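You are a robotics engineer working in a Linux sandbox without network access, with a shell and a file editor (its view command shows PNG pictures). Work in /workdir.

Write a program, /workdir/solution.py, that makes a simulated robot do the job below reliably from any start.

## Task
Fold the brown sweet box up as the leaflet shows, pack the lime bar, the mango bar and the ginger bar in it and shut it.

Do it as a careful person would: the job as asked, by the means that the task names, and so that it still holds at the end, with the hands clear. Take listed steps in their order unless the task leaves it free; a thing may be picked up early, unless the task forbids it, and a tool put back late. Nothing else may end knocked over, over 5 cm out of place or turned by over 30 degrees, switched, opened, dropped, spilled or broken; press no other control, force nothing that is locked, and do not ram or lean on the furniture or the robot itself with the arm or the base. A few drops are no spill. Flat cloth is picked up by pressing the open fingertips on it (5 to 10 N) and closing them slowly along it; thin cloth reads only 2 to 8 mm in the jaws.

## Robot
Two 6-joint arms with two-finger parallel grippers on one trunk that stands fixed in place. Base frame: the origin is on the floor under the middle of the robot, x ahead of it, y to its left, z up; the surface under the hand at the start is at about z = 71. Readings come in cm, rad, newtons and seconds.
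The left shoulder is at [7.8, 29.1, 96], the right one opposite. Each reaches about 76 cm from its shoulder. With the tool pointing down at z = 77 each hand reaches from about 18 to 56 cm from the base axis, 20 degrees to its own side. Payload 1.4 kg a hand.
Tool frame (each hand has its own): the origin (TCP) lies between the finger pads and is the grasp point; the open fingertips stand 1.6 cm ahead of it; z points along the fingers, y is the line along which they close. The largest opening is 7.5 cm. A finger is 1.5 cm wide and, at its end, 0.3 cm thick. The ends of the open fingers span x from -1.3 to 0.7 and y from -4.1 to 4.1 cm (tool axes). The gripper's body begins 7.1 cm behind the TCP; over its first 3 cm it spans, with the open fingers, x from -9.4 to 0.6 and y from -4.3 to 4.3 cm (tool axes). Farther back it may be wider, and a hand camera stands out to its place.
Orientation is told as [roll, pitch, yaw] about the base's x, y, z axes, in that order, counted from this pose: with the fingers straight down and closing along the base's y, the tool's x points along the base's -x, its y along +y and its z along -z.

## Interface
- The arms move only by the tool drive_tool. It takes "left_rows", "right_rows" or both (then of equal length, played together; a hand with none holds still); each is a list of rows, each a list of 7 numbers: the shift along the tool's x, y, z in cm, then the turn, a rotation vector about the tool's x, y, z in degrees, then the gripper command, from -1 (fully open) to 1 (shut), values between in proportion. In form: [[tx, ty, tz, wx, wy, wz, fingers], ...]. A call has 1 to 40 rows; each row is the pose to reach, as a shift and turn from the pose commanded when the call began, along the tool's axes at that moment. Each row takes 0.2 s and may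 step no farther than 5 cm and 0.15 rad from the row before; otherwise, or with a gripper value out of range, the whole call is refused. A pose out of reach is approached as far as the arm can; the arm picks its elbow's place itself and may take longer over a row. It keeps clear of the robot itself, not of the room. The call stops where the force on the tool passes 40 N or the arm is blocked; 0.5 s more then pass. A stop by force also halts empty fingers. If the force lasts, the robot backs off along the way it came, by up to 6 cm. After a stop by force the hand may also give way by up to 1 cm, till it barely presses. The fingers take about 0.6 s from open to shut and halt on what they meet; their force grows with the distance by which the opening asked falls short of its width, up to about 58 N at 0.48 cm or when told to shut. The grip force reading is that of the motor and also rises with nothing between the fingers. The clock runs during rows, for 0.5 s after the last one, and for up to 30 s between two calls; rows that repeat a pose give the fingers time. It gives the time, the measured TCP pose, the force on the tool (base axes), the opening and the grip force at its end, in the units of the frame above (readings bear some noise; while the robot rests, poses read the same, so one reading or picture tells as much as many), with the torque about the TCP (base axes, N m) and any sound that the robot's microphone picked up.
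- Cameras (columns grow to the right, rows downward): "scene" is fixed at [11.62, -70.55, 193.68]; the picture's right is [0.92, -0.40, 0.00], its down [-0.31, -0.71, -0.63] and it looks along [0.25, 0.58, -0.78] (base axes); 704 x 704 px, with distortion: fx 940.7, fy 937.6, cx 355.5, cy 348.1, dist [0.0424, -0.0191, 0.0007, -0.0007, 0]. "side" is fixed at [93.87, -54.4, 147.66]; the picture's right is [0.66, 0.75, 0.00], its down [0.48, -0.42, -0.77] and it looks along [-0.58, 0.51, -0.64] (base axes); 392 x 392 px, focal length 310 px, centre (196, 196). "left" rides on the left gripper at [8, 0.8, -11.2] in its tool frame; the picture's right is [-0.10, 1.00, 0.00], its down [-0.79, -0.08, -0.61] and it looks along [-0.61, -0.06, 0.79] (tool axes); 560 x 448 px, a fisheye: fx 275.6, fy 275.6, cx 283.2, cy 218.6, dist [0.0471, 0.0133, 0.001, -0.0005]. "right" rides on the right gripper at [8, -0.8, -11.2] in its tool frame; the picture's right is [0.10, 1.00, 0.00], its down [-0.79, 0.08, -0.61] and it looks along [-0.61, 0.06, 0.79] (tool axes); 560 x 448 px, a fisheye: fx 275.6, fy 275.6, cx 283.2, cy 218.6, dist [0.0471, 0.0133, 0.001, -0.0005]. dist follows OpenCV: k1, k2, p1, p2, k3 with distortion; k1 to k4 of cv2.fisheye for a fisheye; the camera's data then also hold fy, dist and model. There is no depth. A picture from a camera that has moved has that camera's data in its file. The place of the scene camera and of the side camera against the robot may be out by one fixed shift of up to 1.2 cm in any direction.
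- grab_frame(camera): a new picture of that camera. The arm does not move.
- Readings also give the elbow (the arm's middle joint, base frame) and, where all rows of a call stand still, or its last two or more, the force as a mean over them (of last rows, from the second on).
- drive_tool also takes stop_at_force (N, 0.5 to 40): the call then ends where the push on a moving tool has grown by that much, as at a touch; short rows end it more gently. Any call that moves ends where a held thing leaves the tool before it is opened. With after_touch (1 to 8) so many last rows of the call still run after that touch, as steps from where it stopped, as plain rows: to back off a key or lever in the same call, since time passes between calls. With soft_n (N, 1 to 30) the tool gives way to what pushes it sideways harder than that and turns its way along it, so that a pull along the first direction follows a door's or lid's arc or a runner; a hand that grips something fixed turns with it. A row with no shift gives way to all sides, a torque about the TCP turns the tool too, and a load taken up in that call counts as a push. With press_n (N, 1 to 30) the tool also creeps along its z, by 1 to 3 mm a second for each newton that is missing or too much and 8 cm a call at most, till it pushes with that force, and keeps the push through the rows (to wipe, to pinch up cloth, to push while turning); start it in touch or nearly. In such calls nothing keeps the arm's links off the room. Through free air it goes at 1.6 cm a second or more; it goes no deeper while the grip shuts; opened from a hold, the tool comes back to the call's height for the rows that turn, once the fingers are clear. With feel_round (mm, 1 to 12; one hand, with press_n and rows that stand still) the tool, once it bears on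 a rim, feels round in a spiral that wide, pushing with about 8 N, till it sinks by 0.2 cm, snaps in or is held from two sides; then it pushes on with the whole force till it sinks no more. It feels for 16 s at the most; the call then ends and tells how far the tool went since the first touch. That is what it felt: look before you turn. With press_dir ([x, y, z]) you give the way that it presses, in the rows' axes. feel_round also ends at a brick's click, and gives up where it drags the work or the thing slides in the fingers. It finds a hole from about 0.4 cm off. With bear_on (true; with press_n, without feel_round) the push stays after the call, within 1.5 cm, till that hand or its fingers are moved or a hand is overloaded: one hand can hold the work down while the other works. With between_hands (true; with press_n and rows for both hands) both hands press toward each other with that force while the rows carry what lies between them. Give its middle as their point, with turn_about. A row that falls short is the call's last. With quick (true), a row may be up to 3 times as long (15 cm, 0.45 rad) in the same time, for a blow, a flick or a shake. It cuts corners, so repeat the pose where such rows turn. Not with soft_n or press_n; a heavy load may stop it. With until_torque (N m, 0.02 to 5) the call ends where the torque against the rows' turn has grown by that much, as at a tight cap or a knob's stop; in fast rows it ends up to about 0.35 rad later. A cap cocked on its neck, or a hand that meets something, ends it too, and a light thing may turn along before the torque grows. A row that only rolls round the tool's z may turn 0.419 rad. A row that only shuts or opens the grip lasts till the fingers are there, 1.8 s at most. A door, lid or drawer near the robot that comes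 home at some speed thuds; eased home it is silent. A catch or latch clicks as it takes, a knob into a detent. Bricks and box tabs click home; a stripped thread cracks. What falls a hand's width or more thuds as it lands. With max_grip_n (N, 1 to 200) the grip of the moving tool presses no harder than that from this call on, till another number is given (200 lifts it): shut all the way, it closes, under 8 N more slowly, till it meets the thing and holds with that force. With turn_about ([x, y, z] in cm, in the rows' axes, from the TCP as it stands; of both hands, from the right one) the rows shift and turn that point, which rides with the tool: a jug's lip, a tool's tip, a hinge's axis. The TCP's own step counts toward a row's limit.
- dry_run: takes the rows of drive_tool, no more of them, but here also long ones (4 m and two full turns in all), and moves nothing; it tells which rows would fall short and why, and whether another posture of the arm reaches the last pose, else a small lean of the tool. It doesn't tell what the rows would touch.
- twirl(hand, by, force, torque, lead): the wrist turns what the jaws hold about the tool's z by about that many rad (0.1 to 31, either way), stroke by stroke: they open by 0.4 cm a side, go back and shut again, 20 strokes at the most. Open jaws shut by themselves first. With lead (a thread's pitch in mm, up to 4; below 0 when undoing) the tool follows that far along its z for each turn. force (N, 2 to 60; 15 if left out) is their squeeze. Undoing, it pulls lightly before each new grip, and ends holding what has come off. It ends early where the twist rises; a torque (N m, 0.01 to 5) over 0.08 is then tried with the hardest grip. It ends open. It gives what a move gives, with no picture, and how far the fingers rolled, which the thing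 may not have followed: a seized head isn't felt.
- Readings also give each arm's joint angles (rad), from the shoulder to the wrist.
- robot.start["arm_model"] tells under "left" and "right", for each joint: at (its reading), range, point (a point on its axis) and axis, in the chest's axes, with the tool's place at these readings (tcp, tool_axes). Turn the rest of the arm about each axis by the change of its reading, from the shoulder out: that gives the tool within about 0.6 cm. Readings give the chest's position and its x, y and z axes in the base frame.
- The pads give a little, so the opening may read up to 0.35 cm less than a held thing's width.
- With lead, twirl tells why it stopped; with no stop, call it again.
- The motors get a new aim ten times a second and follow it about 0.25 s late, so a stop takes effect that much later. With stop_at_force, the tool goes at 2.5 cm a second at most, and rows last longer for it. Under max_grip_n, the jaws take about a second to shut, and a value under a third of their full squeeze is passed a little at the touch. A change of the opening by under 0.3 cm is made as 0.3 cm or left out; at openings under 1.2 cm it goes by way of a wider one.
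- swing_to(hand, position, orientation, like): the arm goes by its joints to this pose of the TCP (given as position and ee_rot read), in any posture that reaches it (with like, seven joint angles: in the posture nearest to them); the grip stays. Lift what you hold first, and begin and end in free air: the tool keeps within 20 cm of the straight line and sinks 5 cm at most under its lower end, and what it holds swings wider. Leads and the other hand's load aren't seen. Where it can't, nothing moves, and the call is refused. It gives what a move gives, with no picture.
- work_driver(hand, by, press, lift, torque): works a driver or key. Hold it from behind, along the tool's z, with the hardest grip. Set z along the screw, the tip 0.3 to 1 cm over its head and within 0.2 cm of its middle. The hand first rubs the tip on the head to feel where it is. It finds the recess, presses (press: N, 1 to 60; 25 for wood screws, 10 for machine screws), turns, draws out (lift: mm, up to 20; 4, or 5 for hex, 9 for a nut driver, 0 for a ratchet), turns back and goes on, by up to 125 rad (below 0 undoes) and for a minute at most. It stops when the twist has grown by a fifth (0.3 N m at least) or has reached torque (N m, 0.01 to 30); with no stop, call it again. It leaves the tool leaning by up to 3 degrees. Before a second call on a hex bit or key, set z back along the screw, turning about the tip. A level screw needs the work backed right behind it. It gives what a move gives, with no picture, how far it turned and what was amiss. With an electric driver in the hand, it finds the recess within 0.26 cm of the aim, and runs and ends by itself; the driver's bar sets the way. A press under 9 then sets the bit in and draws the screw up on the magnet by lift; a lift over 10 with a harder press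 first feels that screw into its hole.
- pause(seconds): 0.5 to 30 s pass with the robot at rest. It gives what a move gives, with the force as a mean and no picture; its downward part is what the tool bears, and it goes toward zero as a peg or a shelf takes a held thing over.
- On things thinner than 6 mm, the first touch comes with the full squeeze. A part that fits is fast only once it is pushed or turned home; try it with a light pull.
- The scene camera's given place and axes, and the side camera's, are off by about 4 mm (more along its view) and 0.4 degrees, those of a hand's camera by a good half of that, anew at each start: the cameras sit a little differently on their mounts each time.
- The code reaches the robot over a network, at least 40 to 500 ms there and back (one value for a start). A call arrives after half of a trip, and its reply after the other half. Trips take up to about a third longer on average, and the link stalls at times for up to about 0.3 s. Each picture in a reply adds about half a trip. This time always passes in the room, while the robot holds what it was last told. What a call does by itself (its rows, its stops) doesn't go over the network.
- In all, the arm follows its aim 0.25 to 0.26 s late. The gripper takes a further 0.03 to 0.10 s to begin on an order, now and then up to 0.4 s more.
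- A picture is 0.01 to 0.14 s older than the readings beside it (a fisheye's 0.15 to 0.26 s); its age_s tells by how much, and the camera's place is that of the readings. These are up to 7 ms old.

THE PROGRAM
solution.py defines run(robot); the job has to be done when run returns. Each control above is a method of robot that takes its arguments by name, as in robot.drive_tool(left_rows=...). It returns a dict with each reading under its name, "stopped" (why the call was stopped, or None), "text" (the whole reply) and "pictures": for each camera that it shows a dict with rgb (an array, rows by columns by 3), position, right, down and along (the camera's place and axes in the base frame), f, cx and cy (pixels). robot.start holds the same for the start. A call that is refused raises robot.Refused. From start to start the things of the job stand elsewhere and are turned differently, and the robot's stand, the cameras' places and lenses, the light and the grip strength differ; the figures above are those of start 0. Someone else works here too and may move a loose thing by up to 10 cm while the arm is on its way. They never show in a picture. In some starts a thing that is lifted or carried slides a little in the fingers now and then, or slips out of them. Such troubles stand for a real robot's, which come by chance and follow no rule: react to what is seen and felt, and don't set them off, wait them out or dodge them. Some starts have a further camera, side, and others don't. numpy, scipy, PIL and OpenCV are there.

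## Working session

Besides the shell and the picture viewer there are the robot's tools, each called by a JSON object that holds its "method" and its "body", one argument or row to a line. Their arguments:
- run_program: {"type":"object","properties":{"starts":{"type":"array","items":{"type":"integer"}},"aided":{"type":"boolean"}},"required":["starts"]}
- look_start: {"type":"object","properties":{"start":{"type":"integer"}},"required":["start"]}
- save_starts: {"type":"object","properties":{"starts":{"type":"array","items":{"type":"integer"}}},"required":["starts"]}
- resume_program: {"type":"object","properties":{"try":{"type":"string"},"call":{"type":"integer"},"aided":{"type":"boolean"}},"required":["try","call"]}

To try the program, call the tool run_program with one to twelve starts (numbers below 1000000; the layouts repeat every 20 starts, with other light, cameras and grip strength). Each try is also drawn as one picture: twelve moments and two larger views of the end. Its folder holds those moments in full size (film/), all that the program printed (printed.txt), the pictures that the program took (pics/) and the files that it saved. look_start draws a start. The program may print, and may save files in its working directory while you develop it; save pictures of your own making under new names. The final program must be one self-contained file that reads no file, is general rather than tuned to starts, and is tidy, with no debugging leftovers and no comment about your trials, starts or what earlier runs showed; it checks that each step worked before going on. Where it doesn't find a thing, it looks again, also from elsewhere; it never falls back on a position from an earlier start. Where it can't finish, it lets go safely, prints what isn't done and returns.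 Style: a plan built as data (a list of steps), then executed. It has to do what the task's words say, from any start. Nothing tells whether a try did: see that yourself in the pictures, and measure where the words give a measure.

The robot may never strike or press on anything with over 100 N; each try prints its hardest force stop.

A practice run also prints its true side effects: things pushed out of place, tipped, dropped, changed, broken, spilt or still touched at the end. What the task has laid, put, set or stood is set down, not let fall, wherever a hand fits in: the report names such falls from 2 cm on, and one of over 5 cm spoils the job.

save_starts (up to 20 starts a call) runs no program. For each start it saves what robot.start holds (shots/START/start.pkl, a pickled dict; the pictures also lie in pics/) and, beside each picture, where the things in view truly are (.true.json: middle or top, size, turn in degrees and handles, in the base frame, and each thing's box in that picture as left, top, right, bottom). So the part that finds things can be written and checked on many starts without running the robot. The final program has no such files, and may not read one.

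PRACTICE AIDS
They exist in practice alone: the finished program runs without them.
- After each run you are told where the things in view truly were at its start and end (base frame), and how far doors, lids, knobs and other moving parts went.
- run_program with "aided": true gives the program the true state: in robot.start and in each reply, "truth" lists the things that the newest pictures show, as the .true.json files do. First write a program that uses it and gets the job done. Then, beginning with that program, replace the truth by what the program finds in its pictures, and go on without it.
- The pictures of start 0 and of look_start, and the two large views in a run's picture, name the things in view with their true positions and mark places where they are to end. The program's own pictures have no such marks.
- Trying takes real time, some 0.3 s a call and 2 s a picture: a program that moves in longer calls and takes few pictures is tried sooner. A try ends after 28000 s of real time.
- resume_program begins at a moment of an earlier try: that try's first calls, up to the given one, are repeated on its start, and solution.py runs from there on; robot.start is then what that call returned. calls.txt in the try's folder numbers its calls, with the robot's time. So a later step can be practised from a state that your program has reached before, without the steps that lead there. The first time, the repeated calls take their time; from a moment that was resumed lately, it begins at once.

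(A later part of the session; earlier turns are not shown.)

{"method": "run_program", "body": {
  "starts": [52,53,54,55,56,57,58,59,60,61,62,63]
}}

```text
start 52: the program ran to its end; ended at 3089 s after 1561 calls; force stops 1, the hardest at 40 N; side effects: none; picture: runs/084_start52/film.png
truly, at the start (base frame, cm): brown sweet box middle [50.0, 15.2, 73.1], turned 22.0 degrees; lime bar middle [45.8, -11.1, 74.7], turned -93.0 degrees; brown sweet box inside top [50.0, 15.4, 73.3], turned 22.0 degrees; mango bar middle [53.8, -11.6, 74.7], turned -93.0 degrees; ginger bar middle [61.8, -12.0, 74.7], turned -93.0 degrees; brown sweet box left back ear middle [36.8, 20.2, 73.1], turned to 0.0 degrees (shut 90.0, open 0.0); brown sweet box left lid wing middle [34.3, 29.2, 73.1], turned to 0.0 degrees (shut 90.0, open 0.0); brown sweet box back wall middle [46.5, 24.1, 73.1], turned to -0.0 degrees (shut 90.0, open 0.0); brown sweet box left side middle [40.2, 11.3, 73.1], turned to -0.0 degrees (shut 90.0, open 0.0); brown sweet box lid middle [43.2, 32.4, 73.1], turned to 0.0 degrees (shut 90.0, open 0.0); sweets board middle [53.8, -11.6, 73.4], turned -93.0 degrees; brown sweet box lid flap middle [40.1, 40.4, 73.1], turned to 0.0 degrees (shut 90.0, open 0.0); brown sweet box left front ear middle [43.8, 2.3, 73.1], turned to -0.0 degrees (shut 90.0, open 0.0); brown sweet box right back ear middle [56.3, 27.9, 73.1], turned to 0.0 degrees (shut 90.0, open 0.0); brown sweet box right lid wing middle [51.9, 36.2, 73.1], turned to 0.0 degrees (shut 90.0, open 0.0); brown sweet box front wall middle [53.5, 6.3, 73.1], turned to -0.0 degrees (shut 90.0, open 0.0)
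truly, at the end (base frame, cm): brown sweet box middle [42.7, 11.5, 73.1], turned -14.0 degrees; lime bar middle [49.8, -2.2, 76.7], turned -93.0 degrees; brown sweet box inside top [42.7, 11.7, 73.3], turned -14.0 degrees; mango bar middle [53.8, -11.6, 74.7], turned -93.0 degrees; ginger bar middle [61.8, -12.0, 74.7], turned -93.0 degrees; brown sweet box left lid wing middle [38.9, 27.5, 82.3], turned to 96.5 degrees (shut 90.0, open 0.0); brown sweet box lid flap middle [47.5, 30.8, 87.1], turned to 63.4 degrees (shut 90.0, open 0.0); wooden tray middle [28.0, -41.5, 74.1], turned 0.0 degrees; brown sweet box lid middle [46.5, 26.6, 80.8], turned to 0.1 degrees (shut 90.0, open 0.0); brown sweet box left back ear middle [39.0, 19.7, 75.5], turned to 85.5 degrees (shut 90.0, open 0.0); brown sweet box right lid wing middle [53.6, 23.8, 82.3], turned to 93.7 degrees (shut 90.0, open 0.0); brown sweet box back wall middle [44.8, 20.1, 74.7], turned to 42.4 degrees (shut 90.0, open 0.0); brown sweet box left side middle [34.7, 13.5, 75.5], turned to 89.3 degrees (shut 90.0, open 0.0); brown sweet box right back ear middle [49.8, 17.0, 75.5], turned to 85.2 degrees (shut 90.0, open 0.0); brown sweet box left front ear middle [35.9, 6.1, 75.5], turned to 89.6 degrees (shut 90.0, open 0.0); brown sweet box wall top middle [41.0, 4.8, 77.9], turned to 84.3 degrees (shut 90.0, open 0.0)
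truly, parts that move: brown sweet box left back ear turns from 90 (shut) to 0 (open) degrees: 0 at the start, -43.9 to 145.1 on the way, 85.5 at the end; brown sweet box left lid wing turns from 90 (shut) to 0 (open) degrees: 0 at the start, 0 to 163.9 on the way, 96.5 at the end; brown sweet box back wall turns from 90 (shut) to 0 (open) degrees: -0 at the start, -1.4 to 90.6 on the way, 42.4 at the end; brown sweet box left side turns from 90 (shut) to 0 (open) degrees: -0 at the start, -0 to 150.6 on the way, 89.3 at the end; brown sweet box lid turns from 90 (shut) to 0 (open) degrees: 0 at the start, -0.6 to 8.7 on the way, 0.1 at the end; brown sweet box lid flap turns from 90 (shut) to 0 (open) degrees: 0 at the start, 0 to 110.2 on the way, 63.4 at the end; brown sweet box left front ear turns from 90 (shut) to 0 (open) degrees: -0 at the start, -44 to 147.5 on the way, 89.6 at the end; brown sweet box right back ear turns from 90 (shut) to 0 (open) degrees: 0 at the start, -8.7 to 144.4 on the way, 85.2 at the end
Done: find the blank
Done: fold the left side up
Done: press the left side over
Done: start the crease of the inner wall
Done: fold the right side up
Done: press the right side over
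Done: look with the right hand
Done: fold the left back ear in
Done: fold the right back ear in
Done: fold the left front ear in
Done: fold the right front ear in
Done: crease the inner wall
Done: crease the front wall
Done: fold the front wall up
Done: stand the right side upright
roll the front wall into its slots: the left hand cannot reach the top of the front wall
roll the front wall into its slots: the box does not stay where it is seen
Done: roll the front wall into its slots
Done: fold the right wing in
Done: fold the left wing in
Done: fold the flap of the lid in
Done: crease the back wall
Done: fold the back wall up
pack the lime bar: the right hand cannot reach the lime bar
pack the lime bar: the lime bar is not in the box
pack the lime bar: the lime bar is not in the box
Not done: pack the lime bar; pack the mango bar; pack the ginger bar; shut the box

start 53: the program ran to its end; ended at 2381 s after 1096 calls; force stops 1, the hardest at 40 N; side effects: none; picture: runs/084_start53/film.png
truly, at the start (base frame, cm): brown sweet box middle [45.6, 13.5, 73.1], turned -21.0 degrees; lime bar middle [45.4, -12.8, 74.7], turned -88.0 degrees; brown sweet box inside top [45.7, 13.7, 73.3], turned -21.0 degrees; mango bar middle [53.4, -12.5, 74.7], turned -88.0 degrees; ginger bar middle [61.4, -12.2, 74.7], turned -88.0 degrees; brown sweet box left front ear middle [32.3, 8.2, 73.1], turned to -0.0 degrees (shut 90.0, open 0.0); brown sweet box left side middle [35.8, 17.3, 73.1], turned to -0.0 degrees (shut 90.0, open 0.0); brown sweet box inner wall middle [40.3, -0.3, 73.1], turned to 0.0 degrees (shut 90.0, open 0.0); brown sweet box left back ear middle [39.3, 26.1, 73.1], turned to 0.0 degrees (shut 90.0, open 0.0); brown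 sweet box front wall middle [42.2, 4.6, 73.1], turned to -0.0 degrees (shut 90.0, open 0.0); brown sweet box wall top middle [41.2, 2.1, 73.1], turned to -0.0 degrees (shut 90.0, open 0.0); brown sweet box back wall middle [49.1, 22.4, 73.1], turned to -0.0 degrees (shut 90.0, open 0.0); sweets board middle [53.4, -12.5, 73.4], turned -88.0 degrees; brown sweet box right front ear middle [51.9, 0.6, 73.1], turned to -0.0 degrees (shut 90.0, open 0.0); brown sweet box left lid wing middle [43.6, 34.5, 73.1], turned to 0.0 degrees (shut 90.0, open 0.0); brown sweet box right side middle [55.4, 9.7, 73.1], turned to -0.0 degrees (shut 90.0, open 0.0)
truly, at the end (base frame, cm): brown sweet box middle [41.3, 10.8, 73.1], turned -13.0 degrees; lime bar middle [45.5, 10.3, 74.1], turned -104.0 degrees; brown sweet box inside top [41.3, 11.0, 73.3], turned -13.0 degrees; mango bar middle [41.2, 11.2, 74.1], turned -103.0 degrees; ginger bar middle [36.9, 12.4, 74.1], turned -103.0 degrees; wooden tray middle [28.0, -41.5, 74.1], turned 0.0 degrees; brown sweet box left back ear middle [37.5, 18.8, 75.5], turned to 89.4 degrees (shut 90.0, open 0.0); brown sweet box back wall middle [42.9, 17.9, 75.5], turned to 87.5 degrees (shut 90.0, open 0.0); brown sweet box left lid wing middle [34.0, 13.1, 75.8], turned to 94.8 degrees (shut 90.0, open 0.0); brown sweet box left side middle [33.3, 12.7, 75.5], turned to 90.2 degrees (shut 90.0, open 0.0); brown sweet box lid middle [41.4, 11.5, 77.6], turned to 95.0 degrees (shut 90.0, open 0.0); brown sweet box left front ear middle [34.6, 5.4, 75.5], turned to 89.6 degrees (shut 90.0, open 0.0); brown sweet box wall top middle [39.7, 4.2, 77.9], turned to 87.4 degrees (shut 90.0, open 0.0); brown sweet box right lid wing middle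 [48.7, 9.6, 75.8], turned to 94.2 degrees (shut 90.0, open 0.0); brown sweet box lid flap middle [39.9, 5.0, 75.4], turned to 84.5 degrees (shut 90.0, open 0.0); brown sweet box inner wall middle [39.8, 4.5, 75.6], turned to 91.8 degrees (shut 90.0, open 0.0)
truly, parts that move: brown sweet box left front ear turns from 90 (shut) to 0 (open) degrees: -0 at the start, -38.4 to 150.1 on the way, 89.6 at the end; brown sweet box left side turns from 90 (shut) to 0 (open) degrees: -0 at the start, -0 to 149.2 on the way, 90.2 at the end; brown sweet box inner wall turns from 90 (shut) to 0 (open) degrees: 0 at the start, 0 to 139.9 on the way, 91.8 at the end; brown sweet box left back ear turns from 90 (shut) to 0 (open) degrees: 0 at the start, -38.4 to 147.9 on the way, 89.4 at the end; brown sweet box front wall turns from 90 (shut) to 0 (open) degrees: -0 at the start, -0.1 to 90.6 on the way, 89.4 at the end; brown sweet box wall top turns from 90 (shut) to 0 (open) degrees: -0 at the start, -0.2 to 89.1 on the way, 87.4 at the end; brown sweet box back wall turns from 90 (shut) to 0 (open) degrees: -0 at the start, -1.4 to 90.6 on the way, 87.5 at the end; brown sweet box right front ear turns from 90 (shut) to 0 (open) degrees: -0 at the start, -3.3 to 143.3 on the way, 89.6 at the end
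Done: find the blank
Done: fold the left side up
Done: press the left side over
Done: start the crease of the inner wall
Done: fold the right side up
Done: press the right side over
Done: look with the right hand
Done: fold the left back ear in
Done: fold the right back ear in
Done: fold the left front ear in
Done: fold the right front ear in
Done: crease the inner wall
Done: crease the front wall
Done: fold the front wall up
Done: stand the right side upright
Done: roll the front wall into its slots
Done: fold the right wing in
Done: fold the left wing in
Done: fold the flap of the lid in
Done: crease the back wall
Done: fold the back wall up
Done: pack the lime bar
Done: pack the mango bar
Done: pack the ginger bar
Done: shut the box

start 54: the program ran to its end; ended at 2475 s after 1203 calls; force stops 2, the hardest at 40 N; side effects: none; picture: runs/084_start54/film.png
truly, at the start (base frame, cm): brown sweet box middle [47.3, 15.4, 73.1], turned 10.0 degrees; lime bar middle [42.4, -11.0, 74.7], turned -91.0 degrees; brown sweet box inside top [47.3, 15.5, 73.3], turned 10.0 degrees; mango bar middle [50.4, -11.2, 74.7], turned -91.0 degrees; ginger bar middle [58.4, -11.3, 74.7], turned -91.0 degrees; brown sweet box left side middle [36.9, 13.6, 73.1], turned to -0.0 degrees (shut 90.0, open 0.0); brown sweet box left back ear middle [35.4, 22.9, 73.1], turned to 0.0 degrees (shut 90.0, open 0.0); brown sweet box left front ear middle [38.6, 4.0, 73.1], turned to -0.0 degrees (shut 90.0, open 0.0); brown sweet box left lid wing middle [34.8, 32.3, 73.1], turned to 0.0 degrees (shut 90.0, open 0.0); brown sweet box back wall middle [45.7, 24.7, 73.1], turned to -0.0 degrees (shut 90.0, open 0.0); brown sweet box front wall middle [48.9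, 6.0, 73.1], turned to -0.0 degrees (shut 90.0, open 0.0); brown sweet box wall top middle [49.4, 3.3, 73.1], turned to -0.0 degrees (shut 90.0, open 0.0); sweets board middle [50.4, -11.2, 73.4], turned -91.0 degrees; brown sweet box lid middle [44.2, 33.6, 73.1], turned to 0.0 degrees (shut 90.0, open 0.0); brown sweet box inner wall middle [49.8, 0.7, 73.1], turned to 0.0 degrees (shut 90.0, open 0.0); brown sweet box right side middle [57.7, 17.1, 73.1], turned to -0.0 degrees (shut 90.0, open 0.0)
truly, at the end (base frame, cm): brown sweet box middle [41.6, 8.5, 73.1], turned -13.0 degrees; lime bar middle [45.8, 7.8, 74.1], turned -104.0 degrees; brown sweet box inside top [41.7, 8.7, 73.3], turned -13.0 degrees; mango bar middle [42.1, 8.8, 74.1], turned -101.0 degrees; ginger bar middle [37.4, 10.0, 74.1], turned -102.0 degrees; wooden tray middle [28.0, -41.5, 74.1], turned 0.0 degrees; brown sweet box left back ear middle [37.7, 16.4, 75.5], turned to 89.6 degrees (shut 90.0, open 0.0); brown sweet box back wall middle [43.2, 15.5, 75.5], turned to 90.0 degrees (shut 90.0, open 0.0); brown sweet box left lid wing middle [34.4, 10.5, 75.8], turned to 95.8 degrees (shut 90.0, open 0.0); brown sweet box left side middle [33.7, 10.3, 75.5], turned to 89.5 degrees (shut 90.0, open 0.0); brown sweet box lid middle [41.7, 9.0, 77.5], turned to 92.7 degrees (shut 90.0, open 0.0); brown sweet box right back ear middle [48.5, 14.0, 75.5], turned to 89.6 degrees (shut 90.0, open 0.0); brown sweet box left front ear middle [35.0, 3.0, 75.5], turned to 89.6 degrees (shut 90.0, open 0.0); brown sweet box wall top middle [40.1, 1.8, 77.9], turned to 78.3 degrees (shut 90.0, open 0.0); brown sweet box right lid wing middle [49.0, 7.2, 75.8], turned to 98.2 degrees (shut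 90.0, open 0.0); sweets board middle [50.4, -11.2, 73.4], turned -91.0 degrees
truly, parts that move: brown sweet box left side turns from 90 (shut) to 0 (open) degrees: -0 at the start, -0 to 148.9 on the way, 89.5 at the end; brown sweet box left back ear turns from 90 (shut) to 0 (open) degrees: 0 at the start, -37.1 to 146.5 on the way, 89.6 at the end; brown sweet box left front ear turns from 90 (shut) to 0 (open) degrees: -0 at the start, -37.1 to 145.1 on the way, 89.6 at the end; brown sweet box left lid wing turns from 90 (shut) to 0 (open) degrees: 0 at the start, 0 to 163.4 on the way, 95.8 at the end; brown sweet box back wall turns from 90 (shut) to 0 (open) degrees: -0 at the start, -0.7 to 90.6 on the way, 90 at the end; brown sweet box front wall turns from 90 (shut) to 0 (open) degrees: -0 at the start, -0.3 to 91.1 on the way, 89.5 at the end; brown sweet box wall top turns from 90 (shut) to 0 (open) degrees: -0 at the start, -0.2 to 80.3 on the way, 78.3 at the end; brown sweet box lid turns from 90 (shut) to 0 (open) degrees: 0 at the start, -0.5 to 92.7 on the way, 92.7 at the end
Done: find the blank
Done: fold the left side up
Done: press the left side over
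Done: start the crease of the inner wall
Done: fold the right side up
Done: press the right side over
Done: look with the right hand
Done: fold the left back ear in
Done: fold the right back ear in
Done: fold the left front ear in
Done: fold the right front ear in
Done: crease the inner wall
Done: crease the front wall
Done: fold the front wall up
Done: stand the right side upright
Done: roll the front wall into its slots
Done: fold the right wing in
Done: fold the left wing in
Done: fold the flap of the lid in
Done: crease the back wall
Done: fold the back wall up
Done: pack the lime bar
Done: pack the mango bar
Done: pack the ginger bar
Done: shut the box

start 55: the program ran to its end; ended at 2626 s after 1322 calls; force stops 11, the hardest at 40 N; side effects: none; picture: runs/084_start55/film.png
truly, at the start (base frame, cm): brown sweet box middle [47.9, 16.3, 73.1], turned -13.0 degrees; lime bar middle [40.5, -10.7, 74.7], turned -93.0 degrees; brown sweet box inside top [48.0, 16.4, 73.3], turned -13.0 degrees; mango bar middle [48.5, -11.1, 74.7], turned -93.0 degrees; ginger bar middle [56.5, -11.5, 74.7], turned -93.0 degrees; brown sweet box left side middle [37.7, 18.6, 73.1], turned to -0.0 degrees (shut 90.0, open 0.0); wooden tray middle [28.0, -41.5, 74.1], turned 0.0 degrees; brown sweet box left front ear middle [35.5, 9.1, 73.1], turned to -0.0 degrees (shut 90.0, open 0.0); brown sweet box left back ear middle [39.8, 27.9, 73.1], turned to 0.0 degrees (shut 90.0, open 0.0); brown sweet box front wall middle [45.8, 7.0, 73.1], turned to -0.0 degrees (shut 90.0, open 0.0); brown sweet box back wall middle [50.1, 25.5, 73.1], turned to -0.0 degrees (shut 90.0, open 0.0); brown sweet box wall top middle [45.2, 4.4, 73.1], turned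 to -0.0 degrees (shut 90.0, open 0.0); brown sweet box inner wall middle [44.6, 1.8, 73.1], turned to 0.0 degrees (shut 90.0, open 0.0); brown sweet box left lid wing middle [42.9, 36.7, 73.1], turned to 0.0 degrees (shut 90.0, open 0.0); brown sweet box lid middle [52.1, 34.3, 73.1], turned to 0.0 degrees (shut 90.0, open 0.0); brown sweet box right side middle [58.2, 13.9, 73.1], turned to -0.0 degrees (shut 90.0, open 0.0)
truly, at the end (base frame, cm): brown sweet box middle [44.3, 10.1, 73.1], turned -12.0 degrees; lime bar middle [49.1, 9.6, 74.1], turned -102.0 degrees; brown sweet box inside top [44.3, 10.2, 73.3], turned -12.0 degrees; mango bar middle [44.9, 10.2, 74.1], turned -101.0 degrees; ginger bar middle [40.2, 11.6, 74.1], turned -102.0 degrees; wooden tray middle [28.0, -41.5, 74.1], turned 0.0 degrees; brown sweet box left back ear middle [40.4, 17.9, 75.5], turned to 89.5 degrees (shut 90.0, open 0.0); brown sweet box back wall middle [45.9, 17.2, 75.5], turned to 87.5 degrees (shut 90.0, open 0.0); brown sweet box left lid wing middle [37.0, 12.2, 75.8], turned to 93.9 degrees (shut 90.0, open 0.0); brown sweet box left side middle [36.3, 11.8, 75.5], turned to 89.6 degrees (shut 90.0, open 0.0); brown sweet box lid middle [44.4, 10.8, 77.6], turned to 94.5 degrees (shut 90.0, open 0.0); brown sweet box right back ear middle [51.1, 15.6, 75.5], turned to 89.6 degrees (shut 90.0, open 0.0); sweets board middle [48.5, -11.1, 73.4], turned -93.0 degrees; brown sweet box left front ear middle [37.7, 4.5, 75.5], turned to 89.6 degrees (shut 90.0, open 0.0); brown sweet box wall top middle [42.8, 3.4, 77.9], turned to 77.7 degrees (shut 90.0, open 0.0); brown sweet box right lid wing middle [51.7, 8.9, 75.8], turned to 95.3 degrees (shut 90.0, open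 0.0)
truly, parts that move: brown sweet box left side turns from 90 (shut) to 0 (open) degrees: -0 at the start, -0 to 151.4 on the way, 89.6 at the end; brown sweet box left front ear turns from 90 (shut) to 0 (open) degrees: -0 at the start, -45.4 to 153.1 on the way, 89.6 at the end; brown sweet box left back ear turns from 90 (shut) to 0 (open) degrees: 0 at the start, -45.4 to 144.5 on the way, 89.5 at the end; brown sweet box front wall turns from 90 (shut) to 0 (open) degrees: -0 at the start, -0.1 to 90.7 on the way, 89.5 at the end; brown sweet box back wall turns from 90 (shut) to 0 (open) degrees: -0 at the start, -1 to 90.6 on the way, 87.5 at the end; brown sweet box wall top turns from 90 (shut) to 0 (open) degrees: -0 at the start, -0.1 to 79.8 on the way, 77.7 at the end; brown sweet box inner wall turns from 90 (shut) to 0 (open) degrees: 0 at the start, 0 to 145.7 on the way, 101.3 at the end; brown sweet box left lid wing turns from 90 (shut) to 0 (open) degrees: 0 at the start, 0 to 159.8 on the way, 93.9 at the end
Done: find the blank
Done: fold the left side up
Done: press the left side over
Done: start the crease of the inner wall
Done: fold the right side up
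Done: press the right side over
Done: look with the right hand
Done: fold the left back ear in
fold the right back ear in: the right back ear does not stay folded
Done: fold the right back ear in
Done: fold the left front ear in
Done: fold the right front ear in
Done: crease the inner wall
Done: crease the front wall
Done: fold the front wall up
Done: stand the right side upright
Done: roll the front wall into its slots
Done: fold the right wing in
Done: fold the left wing in
Done: fold the flap of the lid in
Done: crease the back wall
Done: fold the back wall up
Done: pack the lime bar
Done: pack the mango bar
Done: pack the ginger bar
Done: shut the box

start 56: the program ran to its end; ended at 2352 s after 1131 calls; force stops 0; side effects: none; picture: runs/084_start56/film.png
truly, at the start (base frame, cm): brown sweet box middle [46.3, 16.4, 73.1], turned 31.0 degrees; lime bar middle [45.4, -12.5, 74.7], turned -88.0 degrees; brown sweet box inside top [46.2, 16.6, 73.3], turned 31.0 degrees; mango bar middle [53.4, -12.3, 74.7], turned -88.0 degrees; ginger bar middle [61.4, -12.0, 74.7], turned -88.0 degrees; brown sweet box left back ear middle [32.4, 19.2, 73.1], turned to 0.0 degrees (shut 90.0, open 0.0); brown sweet box left side middle [37.2, 11.1, 73.1], turned to 0.0 degrees (shut 90.0, open 0.0); brown sweet box back wall middle [41.4, 24.6, 73.1], turned to -0.0 degrees (shut 90.0, open 0.0); brown sweet box left lid wing middle [28.6, 27.8, 73.1], turned to 0.0 degrees (shut 90.0, open 0.0); brown sweet box lid middle [36.9, 32.4, 73.1], turned to -0.0 degrees (shut 90.0, open 0.0); brown sweet box left front ear middle [42.2, 2.7, 73.1], turned to -0.0 degrees (shut 90.0, open 0.0); brown sweet box front wall middle [51.1, 8.2, 73.1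], turned to -0.0 degrees (shut 90.0, open 0.0); brown sweet box right back ear middle [50.5, 29.9, 73.1], turned to 0.0 degrees (shut 90.0, open 0.0); brown sweet box right side middle [55.3, 21.8, 73.1], turned to -0.0 degrees (shut 90.0, open 0.0); brown sweet box lid flap middle [32.5, 39.7, 73.1], turned to 0.0 degrees (shut 90.0, open 0.0); brown sweet box right lid wing middle [44.9, 37.4, 73.1], turned to 0.0 degrees (shut 90.0, open 0.0)
truly, at the end (base frame, cm): brown sweet box middle [42.6, 10.1, 73.1], turned -10.0 degrees; lime bar middle [47.3, 9.5, 74.1], turned -99.0 degrees; brown sweet box inside top [42.7, 10.3, 73.3], turned -10.0 degrees; ginger bar middle [38.4, 11.3, 74.1], turned -99.0 degrees; wooden tray middle [28.0, -41.5, 74.1], turned 0.0 degrees; brown sweet box left back ear middle [38.4, 17.8, 75.5], turned to 89.4 degrees (shut 90.0, open 0.0); brown sweet box back wall middle [43.9, 17.3, 75.5], turned to 87.5 degrees (shut 90.0, open 0.0); brown sweet box left lid wing middle [35.3, 11.8, 75.8], turned to 95.6 degrees (shut 90.0, open 0.0); brown sweet box left side middle [34.6, 11.5, 75.5], turned to 89.6 degrees (shut 90.0, open 0.0); brown sweet box lid middle [42.8, 10.8, 77.6], turned to 94.8 degrees (shut 90.0, open 0.0); brown sweet box right back ear middle [49.2, 15.9, 75.5], turned to 89.5 degrees (shut 90.0, open 0.0); brown sweet box left front ear middle [36.3, 4.2, 75.5], turned to 89.6 degrees (shut 90.0, open 0.0); brown sweet box wall top middle [41.5, 3.3, 77.9], turned to 82.2 degrees (shut 90.0, open 0.0); brown sweet box right lid wing middle [50.4, 9.3, 75.8], turned to 87.7 degrees (shut 90.0, open 0.0); brown sweet box lid flap middle [41.6, 4.2, 75.4], turned to 84.8 degrees (shut 90.0, open 0.0); brown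 sweet box inner wall middle [41.5, 3.7, 75.6], turned to 97.0 degrees (shut 90.0, open 0.0)
truly, parts that move: brown sweet box left back ear turns from 90 (shut) to 0 (open) degrees: 0 at the start, -36 to 145.3 on the way, 89.4 at the end; brown sweet box left side turns from 90 (shut) to 0 (open) degrees: 0 at the start, 0 to 148.7 on the way, 89.6 at the end; brown sweet box back wall turns from 90 (shut) to 0 (open) degrees: -0 at the start, -0.2 to 90.6 on the way, 87.5 at the end; brown sweet box left lid wing turns from 90 (shut) to 0 (open) degrees: 0 at the start, 0 to 163.2 on the way, 95.6 at the end; brown sweet box lid turns from 90 (shut) to 0 (open) degrees: -0 at the start, -1.2 to 94.8 on the way, 94.8 at the end; brown sweet box left front ear turns from 90 (shut) to 0 (open) degrees: -0 at the start, -36.1 to 146.5 on the way, 89.6 at the end; brown sweet box front wall turns from 90 (shut) to 0 (open) degrees: -0 at the start, -0.1 to 90.6 on the way, 89.4 at the end; brown sweet box right back ear turns from 90 (shut) to 0 (open) degrees: 0 at the start, -8.7 to 147 on the way, 89.5 at the end
Done: find the blank
Done: fold the left side up
Done: press the left side over
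Done: start the crease of the inner wall
Done: fold the right side up
Done: press the right side over
Done: look with the right hand
Done: fold the left back ear in
Done: fold the right back ear in
Done: fold the left front ear in
Done: fold the right front ear in
Done: crease the inner wall
Done: crease the front wall
Done: fold the front wall up
Done: stand the right side upright
Done: roll the front wall into its slots
Done: fold the right wing in
Done: fold the left wing in
Done: fold the flap of the lid in
Done: crease the back wall
Done: fold the back wall up
Done: pack the lime bar
Done: pack the mango bar
Done: pack the ginger bar
Done: shut the box

start 57: the program ran to its end; ended at 2322 s after 1118 calls; force stops 0; side effects: ginger bar was let fall 4 cm into its place; picture: runs/084_start57/film.png
truly, at the start (base frame, cm): brown sweet box middle [46.3, 17.1, 73.1], turned -4.0 degrees; lime bar middle [43.8, -12.4, 74.7], turned -91.0 degrees; brown sweet box inside top [46.3, 17.3, 73.3], turned -4.0 degrees; mango bar middle [51.8, -12.5, 74.7], turned -91.0 degrees; ginger bar middle [59.8, -12.6, 74.7], turned -91.0 degrees; brown sweet box left side middle [35.8, 17.9, 73.1], turned to -0.0 degrees (shut 90.0, open 0.0); brown sweet box left front ear middle [35.1, 8.1, 73.1], turned to -0.0 degrees (shut 90.0, open 0.0); brown sweet box front wall middle [45.6, 7.6, 73.1], turned to -0.0 degrees (shut 90.0, open 0.0); brown sweet box left back ear middle [36.5, 27.3, 73.1], turned to 0.0 degrees (shut 90.0, open 0.0); brown sweet box wall top middle [45.4, 4.9, 73.1], turned to -0.0 degrees (shut 90.0, open 0.0); brown sweet box back wall middle [47.0, 26.6, 73.1], turned to -0.0 degrees (shut 90.0, open 0.0); brown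 sweet box inner wall middle [45.3, 2.3, 73.1], turned to 0.0 degrees (shut 90.0, open 0.0); sweets board middle [51.8, -12.5, 73.4], turned -91.0 degrees; brown sweet box right side middle [56.8, 16.4, 73.1], turned to -0.0 degrees (shut 90.0, open 0.0); brown sweet box right front ear middle [56.1, 6.7, 73.1], turned to -0.0 degrees (shut 90.0, open 0.0); brown sweet box left lid wing middle [38.2, 36.6, 73.1], turned to 0.0 degrees (shut 90.0, open 0.0)
truly, at the end (base frame, cm): brown sweet box middle [41.5, 9.9, 73.1], turned -13.0 degrees; lime bar middle [46.1, 9.3, 74.1], turned -102.0 degrees; brown sweet box inside top [41.5, 10.1, 73.3], turned -13.0 degrees; mango bar middle [41.5, 10.0, 74.1], turned -103.0 degrees; ginger bar middle [37.7, 10.9, 74.1], turned -102.0 degrees; wooden tray middle [28.0, -41.5, 74.1], turned 0.0 degrees; brown sweet box left back ear middle [37.7, 17.8, 75.5], turned to 89.4 degrees (shut 90.0, open 0.0); brown sweet box back wall middle [43.1, 17.0, 75.5], turned to 87.5 degrees (shut 90.0, open 0.0); brown sweet box left lid wing middle [34.3, 12.1, 75.8], turned to 96.2 degrees (shut 90.0, open 0.0); brown sweet box left side middle [33.5, 11.7, 75.5], turned to 89.9 degrees (shut 90.0, open 0.0); brown sweet box lid middle [41.6, 10.6, 77.6], turned to 94.7 degrees (shut 90.0, open 0.0); brown sweet box right back ear middle [48.4, 15.3, 75.5], turned to 89.5 degrees (shut 90.0, open 0.0); brown sweet box left front ear middle [34.8, 4.4, 75.5], turned to 89.6 degrees (shut 90.0, open 0.0); brown sweet box wall top middle [39.9, 3.2, 77.9], turned to 81.5 degrees (shut 90.0, open 0.0); brown sweet box right lid wing middle [49.0, 8.6, 75.8], turned to 91.8 degrees (shut 90.0, open 0.0); brown sweet box lid flap middle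 [40.1, 4.0, 75.4], turned to 84.8 degrees (shut 90.0, open 0.0)
truly, parts that move: brown sweet box left side turns from 90 (shut) to 0 (open) degrees: -0 at the start, -0 to 148.7 on the way, 89.9 at the end; brown sweet box left front ear turns from 90 (shut) to 0 (open) degrees: -0 at the start, -28.6 to 151.6 on the way, 89.6 at the end; brown sweet box front wall turns from 90 (shut) to 0 (open) degrees: -0 at the start, -0.1 to 90.6 on the way, 89.5 at the end; brown sweet box left back ear turns from 90 (shut) to 0 (open) degrees: 0 at the start, -29.1 to 147 on the way, 89.4 at the end; brown sweet box wall top turns from 90 (shut) to 0 (open) degrees: -0 at the start, -0.4 to 83.5 on the way, 81.5 at the end; brown sweet box back wall turns from 90 (shut) to 0 (open) degrees: -0 at the start, -0.5 to 90.6 on the way, 87.5 at the end; brown sweet box inner wall turns from 90 (shut) to 0 (open) degrees: 0 at the start, 0 to 140.6 on the way, 97.7 at the end; brown sweet box right side turns from 90 (shut) to 0 (open) degrees: -0 at the start, -0 to 136 on the way, 89.6 at the end
Done: find the blank
Done: fold the left side up
Done: press the left side over
Done: start the crease of the inner wall
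Done: fold the right side up
Done: press the right side over
Done: look with the right hand
Done: fold the left back ear in
Done: fold the right back ear in
Done: fold the left front ear in
Done: fold the right front ear in
Done: crease the inner wall
Done: crease the front wall
Done: fold the front wall up
Done: stand the right side upright
Done: roll the front wall into its slots
Done: fold the right wing in
Done: fold the left wing in
Done: fold the flap of the lid in
Done: crease the back wall
Done: fold the back wall up
Done: pack the lime bar
Done: pack the mango bar
Done: pack the ginger bar
Done: shut the box

start 58: the program ran to its end; ended at 2909 s after 1300 calls; force stops 5, the hardest at 40 N; side effects: none; picture: runs/084_start58/film.png
truly, at the start (base frame, cm): brown sweet box middle [49.3, 19.5, 73.1], turned 3.0 degrees; lime bar middle [40.8, -12.0, 74.7], turned -83.0 degrees; brown sweet box inside top [49.3, 19.7, 73.3], turned 3.0 degrees; mango bar middle [48.7, -11.1, 74.7], turned -83.0 degrees; ginger bar middle [56.7, -10.2, 74.7], turned -83.0 degrees; sweets board middle [48.7, -11.1, 73.4], turned -83.0 degrees; brown sweet box left side middle [38.8, 18.9, 73.1], turned to -0.0 degrees (shut 90.0, open 0.0); brown sweet box left back ear middle [38.3, 28.3, 73.1], turned to 0.0 degrees (shut 90.0, open 0.0); brown sweet box left front ear middle [39.4, 9.2, 73.1], turned to -0.0 degrees (shut 90.0, open 0.0); brown sweet box back wall middle [48.8, 29.0, 73.1], turned to -0.0 degrees (shut 90.0, open 0.0); brown sweet box front wall middle [49.9, 10.0, 73.1], turned to -0.0 degrees (shut 90.0, open 0.0); brown sweet box left lid wing middle [38.8, 37.7, 73.1], turned to 0.0 degrees (shut 90.0, open 0.0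); brown sweet box inner wall middle [50.2, 4.6, 73.1], turned to 0.0 degrees (shut 90.0, open 0.0); brown sweet box wall top middle [50.0, 7.3, 73.1], turned to -0.0 degrees (shut 90.0, open 0.0); brown sweet box lid middle [48.3, 38.0, 73.1], turned to 0.0 degrees (shut 90.0, open 0.0); wooden tray middle [28.0, -41.5, 74.1], turned 0.0 degrees
truly, at the end (base frame, cm): brown sweet box middle [42.4, 10.6, 73.1], turned -10.0 degrees; lime bar middle [46.9, 10.1, 74.1], turned -99.0 degrees; brown sweet box inside top [42.5, 10.8, 73.3], turned -10.0 degrees; mango bar middle [42.6, 10.9, 74.1], turned -99.0 degrees; ginger bar middle [38.1, 11.9, 74.1], turned -100.0 degrees; wooden tray middle [28.0, -41.5, 74.1], turned 0.0 degrees; brown sweet box left back ear middle [38.2, 18.3, 75.5], turned to 89.4 degrees (shut 90.0, open 0.0); brown sweet box back wall middle [43.7, 17.7, 75.5], turned to 87.4 degrees (shut 90.0, open 0.0); brown sweet box left lid wing middle [35.1, 12.4, 75.8], turned to 94.4 degrees (shut 90.0, open 0.0); brown sweet box left side middle [34.4, 12.0, 75.5], turned to 89.6 degrees (shut 90.0, open 0.0); brown sweet box lid middle [42.6, 11.3, 77.6], turned to 94.7 degrees (shut 90.0, open 0.0); brown sweet box right back ear middle [49.1, 16.3, 75.5], turned to 89.5 degrees (shut 90.0, open 0.0); sweets board middle [48.7, -11.1, 73.4], turned -83.0 degrees; brown sweet box left front ear middle [36.1, 4.8, 75.5], turned to 89.6 degrees (shut 90.0, open 0.0); brown sweet box wall top middle [41.2, 3.8, 77.9], turned to 80.4 degrees (shut 90.0, open 0.0); brown sweet box right lid wing middle [50.2, 9.7, 75.8], turned to 87.7 degrees (shut 90.0, open 0.0)
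truly, parts that move: brown sweet box left side turns from 90 (shut) to 0 (open) degrees: -0 at the start, -0 to 151.5 on the way, 89.6 at the end; brown sweet box left back ear turns from 90 (shut) to 0 (open) degrees: 0 at the start, -40 to 148.1 on the way, 89.4 at the end; brown sweet box left front ear turns from 90 (shut) to 0 (open) degrees: -0 at the start, -39.5 to 145 on the way, 89.6 at the end; brown sweet box back wall turns from 90 (shut) to 0 (open) degrees: -0 at the start, -0.3 to 90.6 on the way, 87.4 at the end; brown sweet box front wall turns from 90 (shut) to 0 (open) degrees: -0 at the start, -0.1 to 90.6 on the way, 89.5 at the end; brown sweet box left lid wing turns from 90 (shut) to 0 (open) degrees: 0 at the start, 0 to 161.9 on the way, 94.4 at the end; brown sweet box inner wall turns from 90 (shut) to 0 (open) degrees: 0 at the start, 0 to 141 on the way, 98.6 at the end; brown sweet box wall top turns from 90 (shut) to 0 (open) degrees: -0 at the start, -0.4 to 82.5 on the way, 80.4 at the end
Done: find the blank
Done: fold the left side up
Done: press the left side over
Done: start the crease of the inner wall
Done: fold the right side up
Done: press the right side over
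Done: look with the right hand
Done: fold the left back ear in
Done: fold the right back ear in
Done: fold the left front ear in
Done: fold the right front ear in
Done: crease the inner wall
Done: crease the front wall
Done: fold the front wall up
Done: stand the right side upright
Done: roll the front wall into its slots
Done: fold the right wing in
Done: fold the left wing in
Done: fold the flap of the lid in
Done: crease the back wall
Done: fold the back wall up
Done: pack the lime bar
Done: pack the mango bar
Done: pack the ginger bar
Done: shut the box

start 59: the program ran to its end; ended at 2247 s after 1172 calls; force stops 2, the hardest at 40 N; side effects: none; picture: runs/084_start59/film.png
truly, at the start (base frame, cm): brown sweet box middle [52.3, 15.4, 73.1], turned 12.0 degrees; lime bar middle [43.5, -10.9, 74.7], turned -94.0 degrees; brown sweet box inside top [52.2, 15.6, 73.3], turned 12.0 degrees; mango bar middle [51.5, -11.5, 74.7], turned -94.0 degrees; ginger bar middle [59.5, -12.1, 74.7], turned -94.0 degrees; brown sweet box left side middle [42.0, 13.2, 73.1], turned to -0.0 degrees (shut 90.0, open 0.0); brown sweet box left back ear middle [40.0, 22.5, 73.1], turned to 0.0 degrees (shut 90.0, open 0.0); brown sweet box left front ear middle [44.1, 3.7, 73.1], turned to -0.0 degrees (shut 90.0, open 0.0); sweets board middle [51.5, -11.5, 73.4], turned -94.0 degrees; brown sweet box left lid wing middle [39.0, 31.8, 73.1], turned to 0.0 degrees (shut 90.0, open 0.0); brown sweet box front wall middle [54.3, 6.1, 73.1], turned to -0.0 degrees (shut 90.0, open 0.0); brown sweet box back wall middle [50.2, 24.7, 73.1], turned to -0.0 degrees (shut 90.0, open 0.0); brown sweet box wall top middle [54.9, 3.5, 73.1], turned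 to -0.0 degrees (shut 90.0, open 0.0); wooden tray middle [28.0, -41.5, 74.1], turned 0.0 degrees; brown sweet box inner wall middle [55.4, 0.9, 73.1], turned to 0.0 degrees (shut 90.0, open 0.0); brown sweet box lid middle [48.3, 33.5, 73.1], turned to 0.0 degrees (shut 90.0, open 0.0)
truly, at the end (base frame, cm): brown sweet box middle [41.7, 10.4, 73.1], turned -12.0 degrees; lime bar middle [46.3, 10.4, 74.1], turned -101.0 degrees; brown sweet box inside top [41.7, 10.6, 73.3], turned -12.0 degrees; mango bar middle [42.3, 10.7, 74.1], turned -99.0 degrees; ginger bar middle [37.4, 11.5, 74.1], turned -101.0 degrees; wooden tray middle [28.0, -41.5, 74.1], turned 0.0 degrees; brown sweet box left back ear middle [37.7, 18.2, 75.5], turned to 89.6 degrees (shut 90.0, open 0.0); brown sweet box back wall middle [43.2, 17.5, 75.5], turned to 87.5 degrees (shut 90.0, open 0.0); brown sweet box left lid wing middle [34.4, 12.4, 75.8], turned to 94.9 degrees (shut 90.0, open 0.0); brown sweet box left side middle [33.7, 12.1, 75.5], turned to 89.6 degrees (shut 90.0, open 0.0); brown sweet box lid middle [41.9, 11.1, 77.6], turned to 94.7 degrees (shut 90.0, open 0.0); brown sweet box right back ear middle [48.5, 16.0, 75.5], turned to 89.6 degrees (shut 90.0, open 0.0); brown sweet box left front ear middle [35.2, 4.8, 75.5], turned to 89.6 degrees (shut 90.0, open 0.0); brown sweet box wall top middle [40.3, 3.7, 77.9], turned to 81.1 degrees (shut 90.0, open 0.0); brown sweet box right lid wing middle [49.3, 9.4, 75.8], turned to 92.9 degrees (shut 90.0, open 0.0); sweets board middle [51.5, -11.5, 73.4], turned -94.0 degrees
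truly, parts that move: brown sweet box left side turns from 90 (shut) to 0 (open) degrees: -0 at the start, -0 to 148.4 on the way, 89.6 at the end; brown sweet box left back ear turns from 90 (shut) to 0 (open) degrees: 0 at the start, -34.7 to 144.6 on the way, 89.6 at the end; brown sweet box left front ear turns from 90 (shut) to 0 (open) degrees: -0 at the start, -34.8 to 146.8 on the way, 89.6 at the end; brown sweet box left lid wing turns from 90 (shut) to 0 (open) degrees: 0 at the start, 0 to 162.2 on the way, 94.9 at the end; brown sweet box front wall turns from 90 (shut) to 0 (open) degrees: -0 at the start, -0.1 to 90.7 on the way, 89.5 at the end; brown sweet box back wall turns from 90 (shut) to 0 (open) degrees: -0 at the start, -0.3 to 90.6 on the way, 87.5 at the end; brown sweet box wall top turns from 90 (shut) to 0 (open) degrees: -0 at the start, -0 to 82.9 on the way, 81.1 at the end; brown sweet box inner wall turns from 90 (shut) to 0 (open) degrees: 0 at the start, 0 to 141.2 on the way, 98 at the end
Done: find the blank
Done: fold the left side up
Done: press the left side over
Done: start the crease of the inner wall
Done: fold the right side up
Done: press the right side over
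Done: look with the right hand
Done: fold the left back ear in
Done: fold the right back ear in
Done: fold the left front ear in
Done: fold the right front ear in
Done: crease the inner wall
Done: crease the front wall
Done: fold the front wall up
Done: stand the right side upright
Done: roll the front wall into its slots
Done: fold the right wing in
Done: fold the left wing in
Done: fold the flap of the lid in
Done: crease the back wall
Done: fold the back wall up
Done: pack the lime bar
Done: pack the mango bar
Done: pack the ginger bar
Done: shut the box

start 60: the program ran to its end; ended at 863 s after 422 calls; force stops 1, the hardest at 40 N; side effects: none; picture: runs/084_start60/film.png
truly, at the start (base frame, cm): brown sweet box middle [49.3, 15.8, 73.1], turned 12.0 degrees; lime bar middle [41.6, -11.0, 74.7], turned -95.0 degrees; brown sweet box inside top [49.3, 16.0, 73.3], turned 12.0 degrees; mango bar middle [49.6, -11.7, 74.7], turned -95.0 degrees; ginger bar middle [57.6, -12.4, 74.7], turned -95.0 degrees; wooden tray middle [28.0, -41.5, 74.1], turned 0.0 degrees; brown sweet box left side middle [39.0, 13.7, 73.1], turned to -0.0 degrees (shut 90.0, open 0.0); brown sweet box left back ear middle [37.1, 23.0, 73.1], turned to 0.0 degrees (shut 90.0, open 0.0); brown sweet box left front ear middle [41.0, 4.2, 73.1], turned to -0.0 degrees (shut 90.0, open 0.0); brown sweet box left lid wing middle [36.2, 32.4, 73.1], turned to 0.0 degrees (shut 90.0, open 0.0); brown sweet box back wall middle [47.4, 25.2, 73.1], turned to -0.0 degrees (shut 90.0, open 0.0); brown sweet box front wall middle [51.2, 6.5, 73.1], turned to -0.0 degrees (shut 90.0, open 0.0); brown sweet box wall top middle [51.8, 3.9, 73.1], turned to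 -0.0 degrees (shut 90.0, open 0.0); brown sweet box lid middle [45.6, 34.0, 73.1], turned to 0.0 degrees (shut 90.0, open 0.0); brown sweet box inner wall middle [52.3, 1.3, 73.1], turned to 0.0 degrees (shut 90.0, open 0.0); brown sweet box right side middle [59.6, 17.9, 73.1], turned to -0.0 degrees (shut 90.0, open 0.0)
truly, at the end (base frame, cm): brown sweet box middle [41.0, 17.1, 73.2], turned -10.0 degrees; lime bar middle [41.6, -11.0, 74.7], turned -95.0 degrees; brown sweet box inside top [41.0, 17.2, 73.3], turned -10.0 degrees; mango bar middle [49.6, -11.7, 74.7], turned -95.0 degrees; ginger bar middle [57.6, -12.4, 74.7], turned -95.0 degrees; brown sweet box right front ear middle [47.8, 6.0, 75.5], turned to -0.9 degrees (shut 90.0, open 0.0); brown sweet box right side middle [49.4, 15.6, 75.5], turned to 80.6 degrees (shut 90.0, open 0.0); brown sweet box front wall middle [39.3, 7.7, 73.2], turned to 0.1 degrees (shut 90.0, open 0.0); brown sweet box inner wall middle [38.4, 2.6, 74.0], turned to 21.1 degrees (shut 90.0, open 0.0); brown sweet box wall top middle [38.9, 5.1, 73.2], turned to -0.0 degrees (shut 90.0, open 0.0); sweets board middle [49.6, -11.7, 73.4], turned -95.0 degrees; brown sweet box left front ear middle [34.2, 11.3, 75.9], turned to 89.1 degrees (shut 90.0, open 0.0); brown sweet box right back ear middle [48.1, 23.0, 75.9], turned to 83.6 degrees (shut 90.0, open 0.0); brown sweet box left side middle [32.6, 18.6, 75.5], turned to 80.6 degrees (shut 90.0, open 0.0); brown sweet box back wall middle [42.7, 26.5, 73.2], turned to 0.0 degrees (shut 90.0, open 0.0); brown sweet box left lid wing middle [35.0, 37.3, 73.2], turned to 0.0 degrees (shut 90.0, open 0.0)
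truly, parts that move: brown sweet box left side turns from 90 (shut) to 0 (open) degrees: -0 at the start, -0 to 145.4 on the way, 80.6 at the end; brown sweet box left back ear turns from 90 (shut) to 0 (open) degrees: 0 at the start, -25.6 to 148.2 on the way, 85.8 at the end; brown sweet box left front ear turns from 90 (shut) to 0 (open) degrees: -0 at the start, -25.7 to 153.4 on the way, 89.1 at the end; brown sweet box left lid wing turns from 90 (shut) to 0 (open) degrees: 0 at the start, 0 to 0 on the way, 0 at the end; brown sweet box back wall turns from 90 (shut) to 0 (open) degrees: -0 at the start, -0.6 to 0.1 on the way, 0 at the end; brown sweet box front wall turns from 90 (shut) to 0 (open) degrees: -0 at the start, -0.2 to 0.3 on the way, 0.1 at the end; brown sweet box wall top turns from 90 (shut) to 0 (open) degrees: -0 at the start, -0.3 to 2.3 on the way, -0 at the end; brown sweet box lid turns from 90 (shut) to 0 (open) degrees: 0 at the start, -0.1 to 0.4 on the way, -0 at the end
Done: find the blank
Done: fold the left side up
Done: press the left side over
Done: start the crease of the inner wall
Done: fold the right side up
Done: press the right side over
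Done: look with the right hand
fold the left back ear in: the right hand cannot hold the box down
Done: fold the left back ear in
Done: fold the right back ear in
Done: fold the left front ear in
fold the right front ear in: the right hand cannot reach [52.  5. 83.]
fold the right front ear in: the right hand cannot reach [52.  5. 83.]
fold the right front ear in: the right hand cannot reach [52.  5. 83.]
Not done: fold the right front ear in; crease the inner wall; crease the front wall; fold the front wall up; stand the right side upright; roll the front wall into its slots; fold the right wing in; fold the left wing in; fold the flap of the lid in; crease the back wall; fold the back wall up; pack the lime bar; pack the mango bar; pack the ginger bar; shut the box

start 61: the program ran to its end; ended at 2169 s after 1141 calls; force stops 1, the hardest at 40 N; side effects: none; picture: runs/084_start61/film.png
truly, at the start (base frame, cm): brown sweet box middle [48.5, 18.4, 73.1], turned -6.0 degrees; lime bar middle [40.9, -11.4, 74.7], turned -91.0 degrees; brown sweet box inside top [48.5, 18.5, 73.3], turned -6.0 degrees; mango bar middle [48.9, -11.4, 74.7], turned -91.0 degrees; ginger bar middle [56.9, -11.5, 74.7], turned -91.0 degrees; wooden tray middle [28.0, -41.5, 74.1], turned 0.0 degrees; brown sweet box left front ear middle [36.9, 9.9, 73.1], turned to -0.0 degrees (shut 90.0, open 0.0); brown sweet box left side middle [38.0, 19.6, 73.1], turned to -0.0 degrees (shut 90.0, open 0.0); brown sweet box left back ear middle [39.1, 29.0, 73.1], turned to 0.0 degrees (shut 90.0, open 0.0); brown sweet box front wall middle [47.4, 8.9, 73.1], turned to -0.0 degrees (shut 90.0, open 0.0); brown sweet box wall top middle [47.1, 6.2, 73.1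], turned to -0.0 degrees (shut 90.0, open 0.0); brown sweet box inner wall middle [46.8, 3.6, 73.1], turned to 0.0 degrees (shut 90.0, open 0.0); brown sweet box back wall middle [49.5, 27.8, 73.1], turned to -0.0 degrees (shut 90.0, open 0.0); brown sweet box left lid wing middle [41.2, 38.2, 73.1], turned to 0.0 degrees (shut 90.0, open 0.0); brown sweet box right front ear middle [57.8, 7.5, 73.1], turned to -0.0 degrees (shut 90.0, open 0.0); brown sweet box right side middle [58.9, 17.2, 73.1], turned to -0.0 degrees (shut 90.0, open 0.0)
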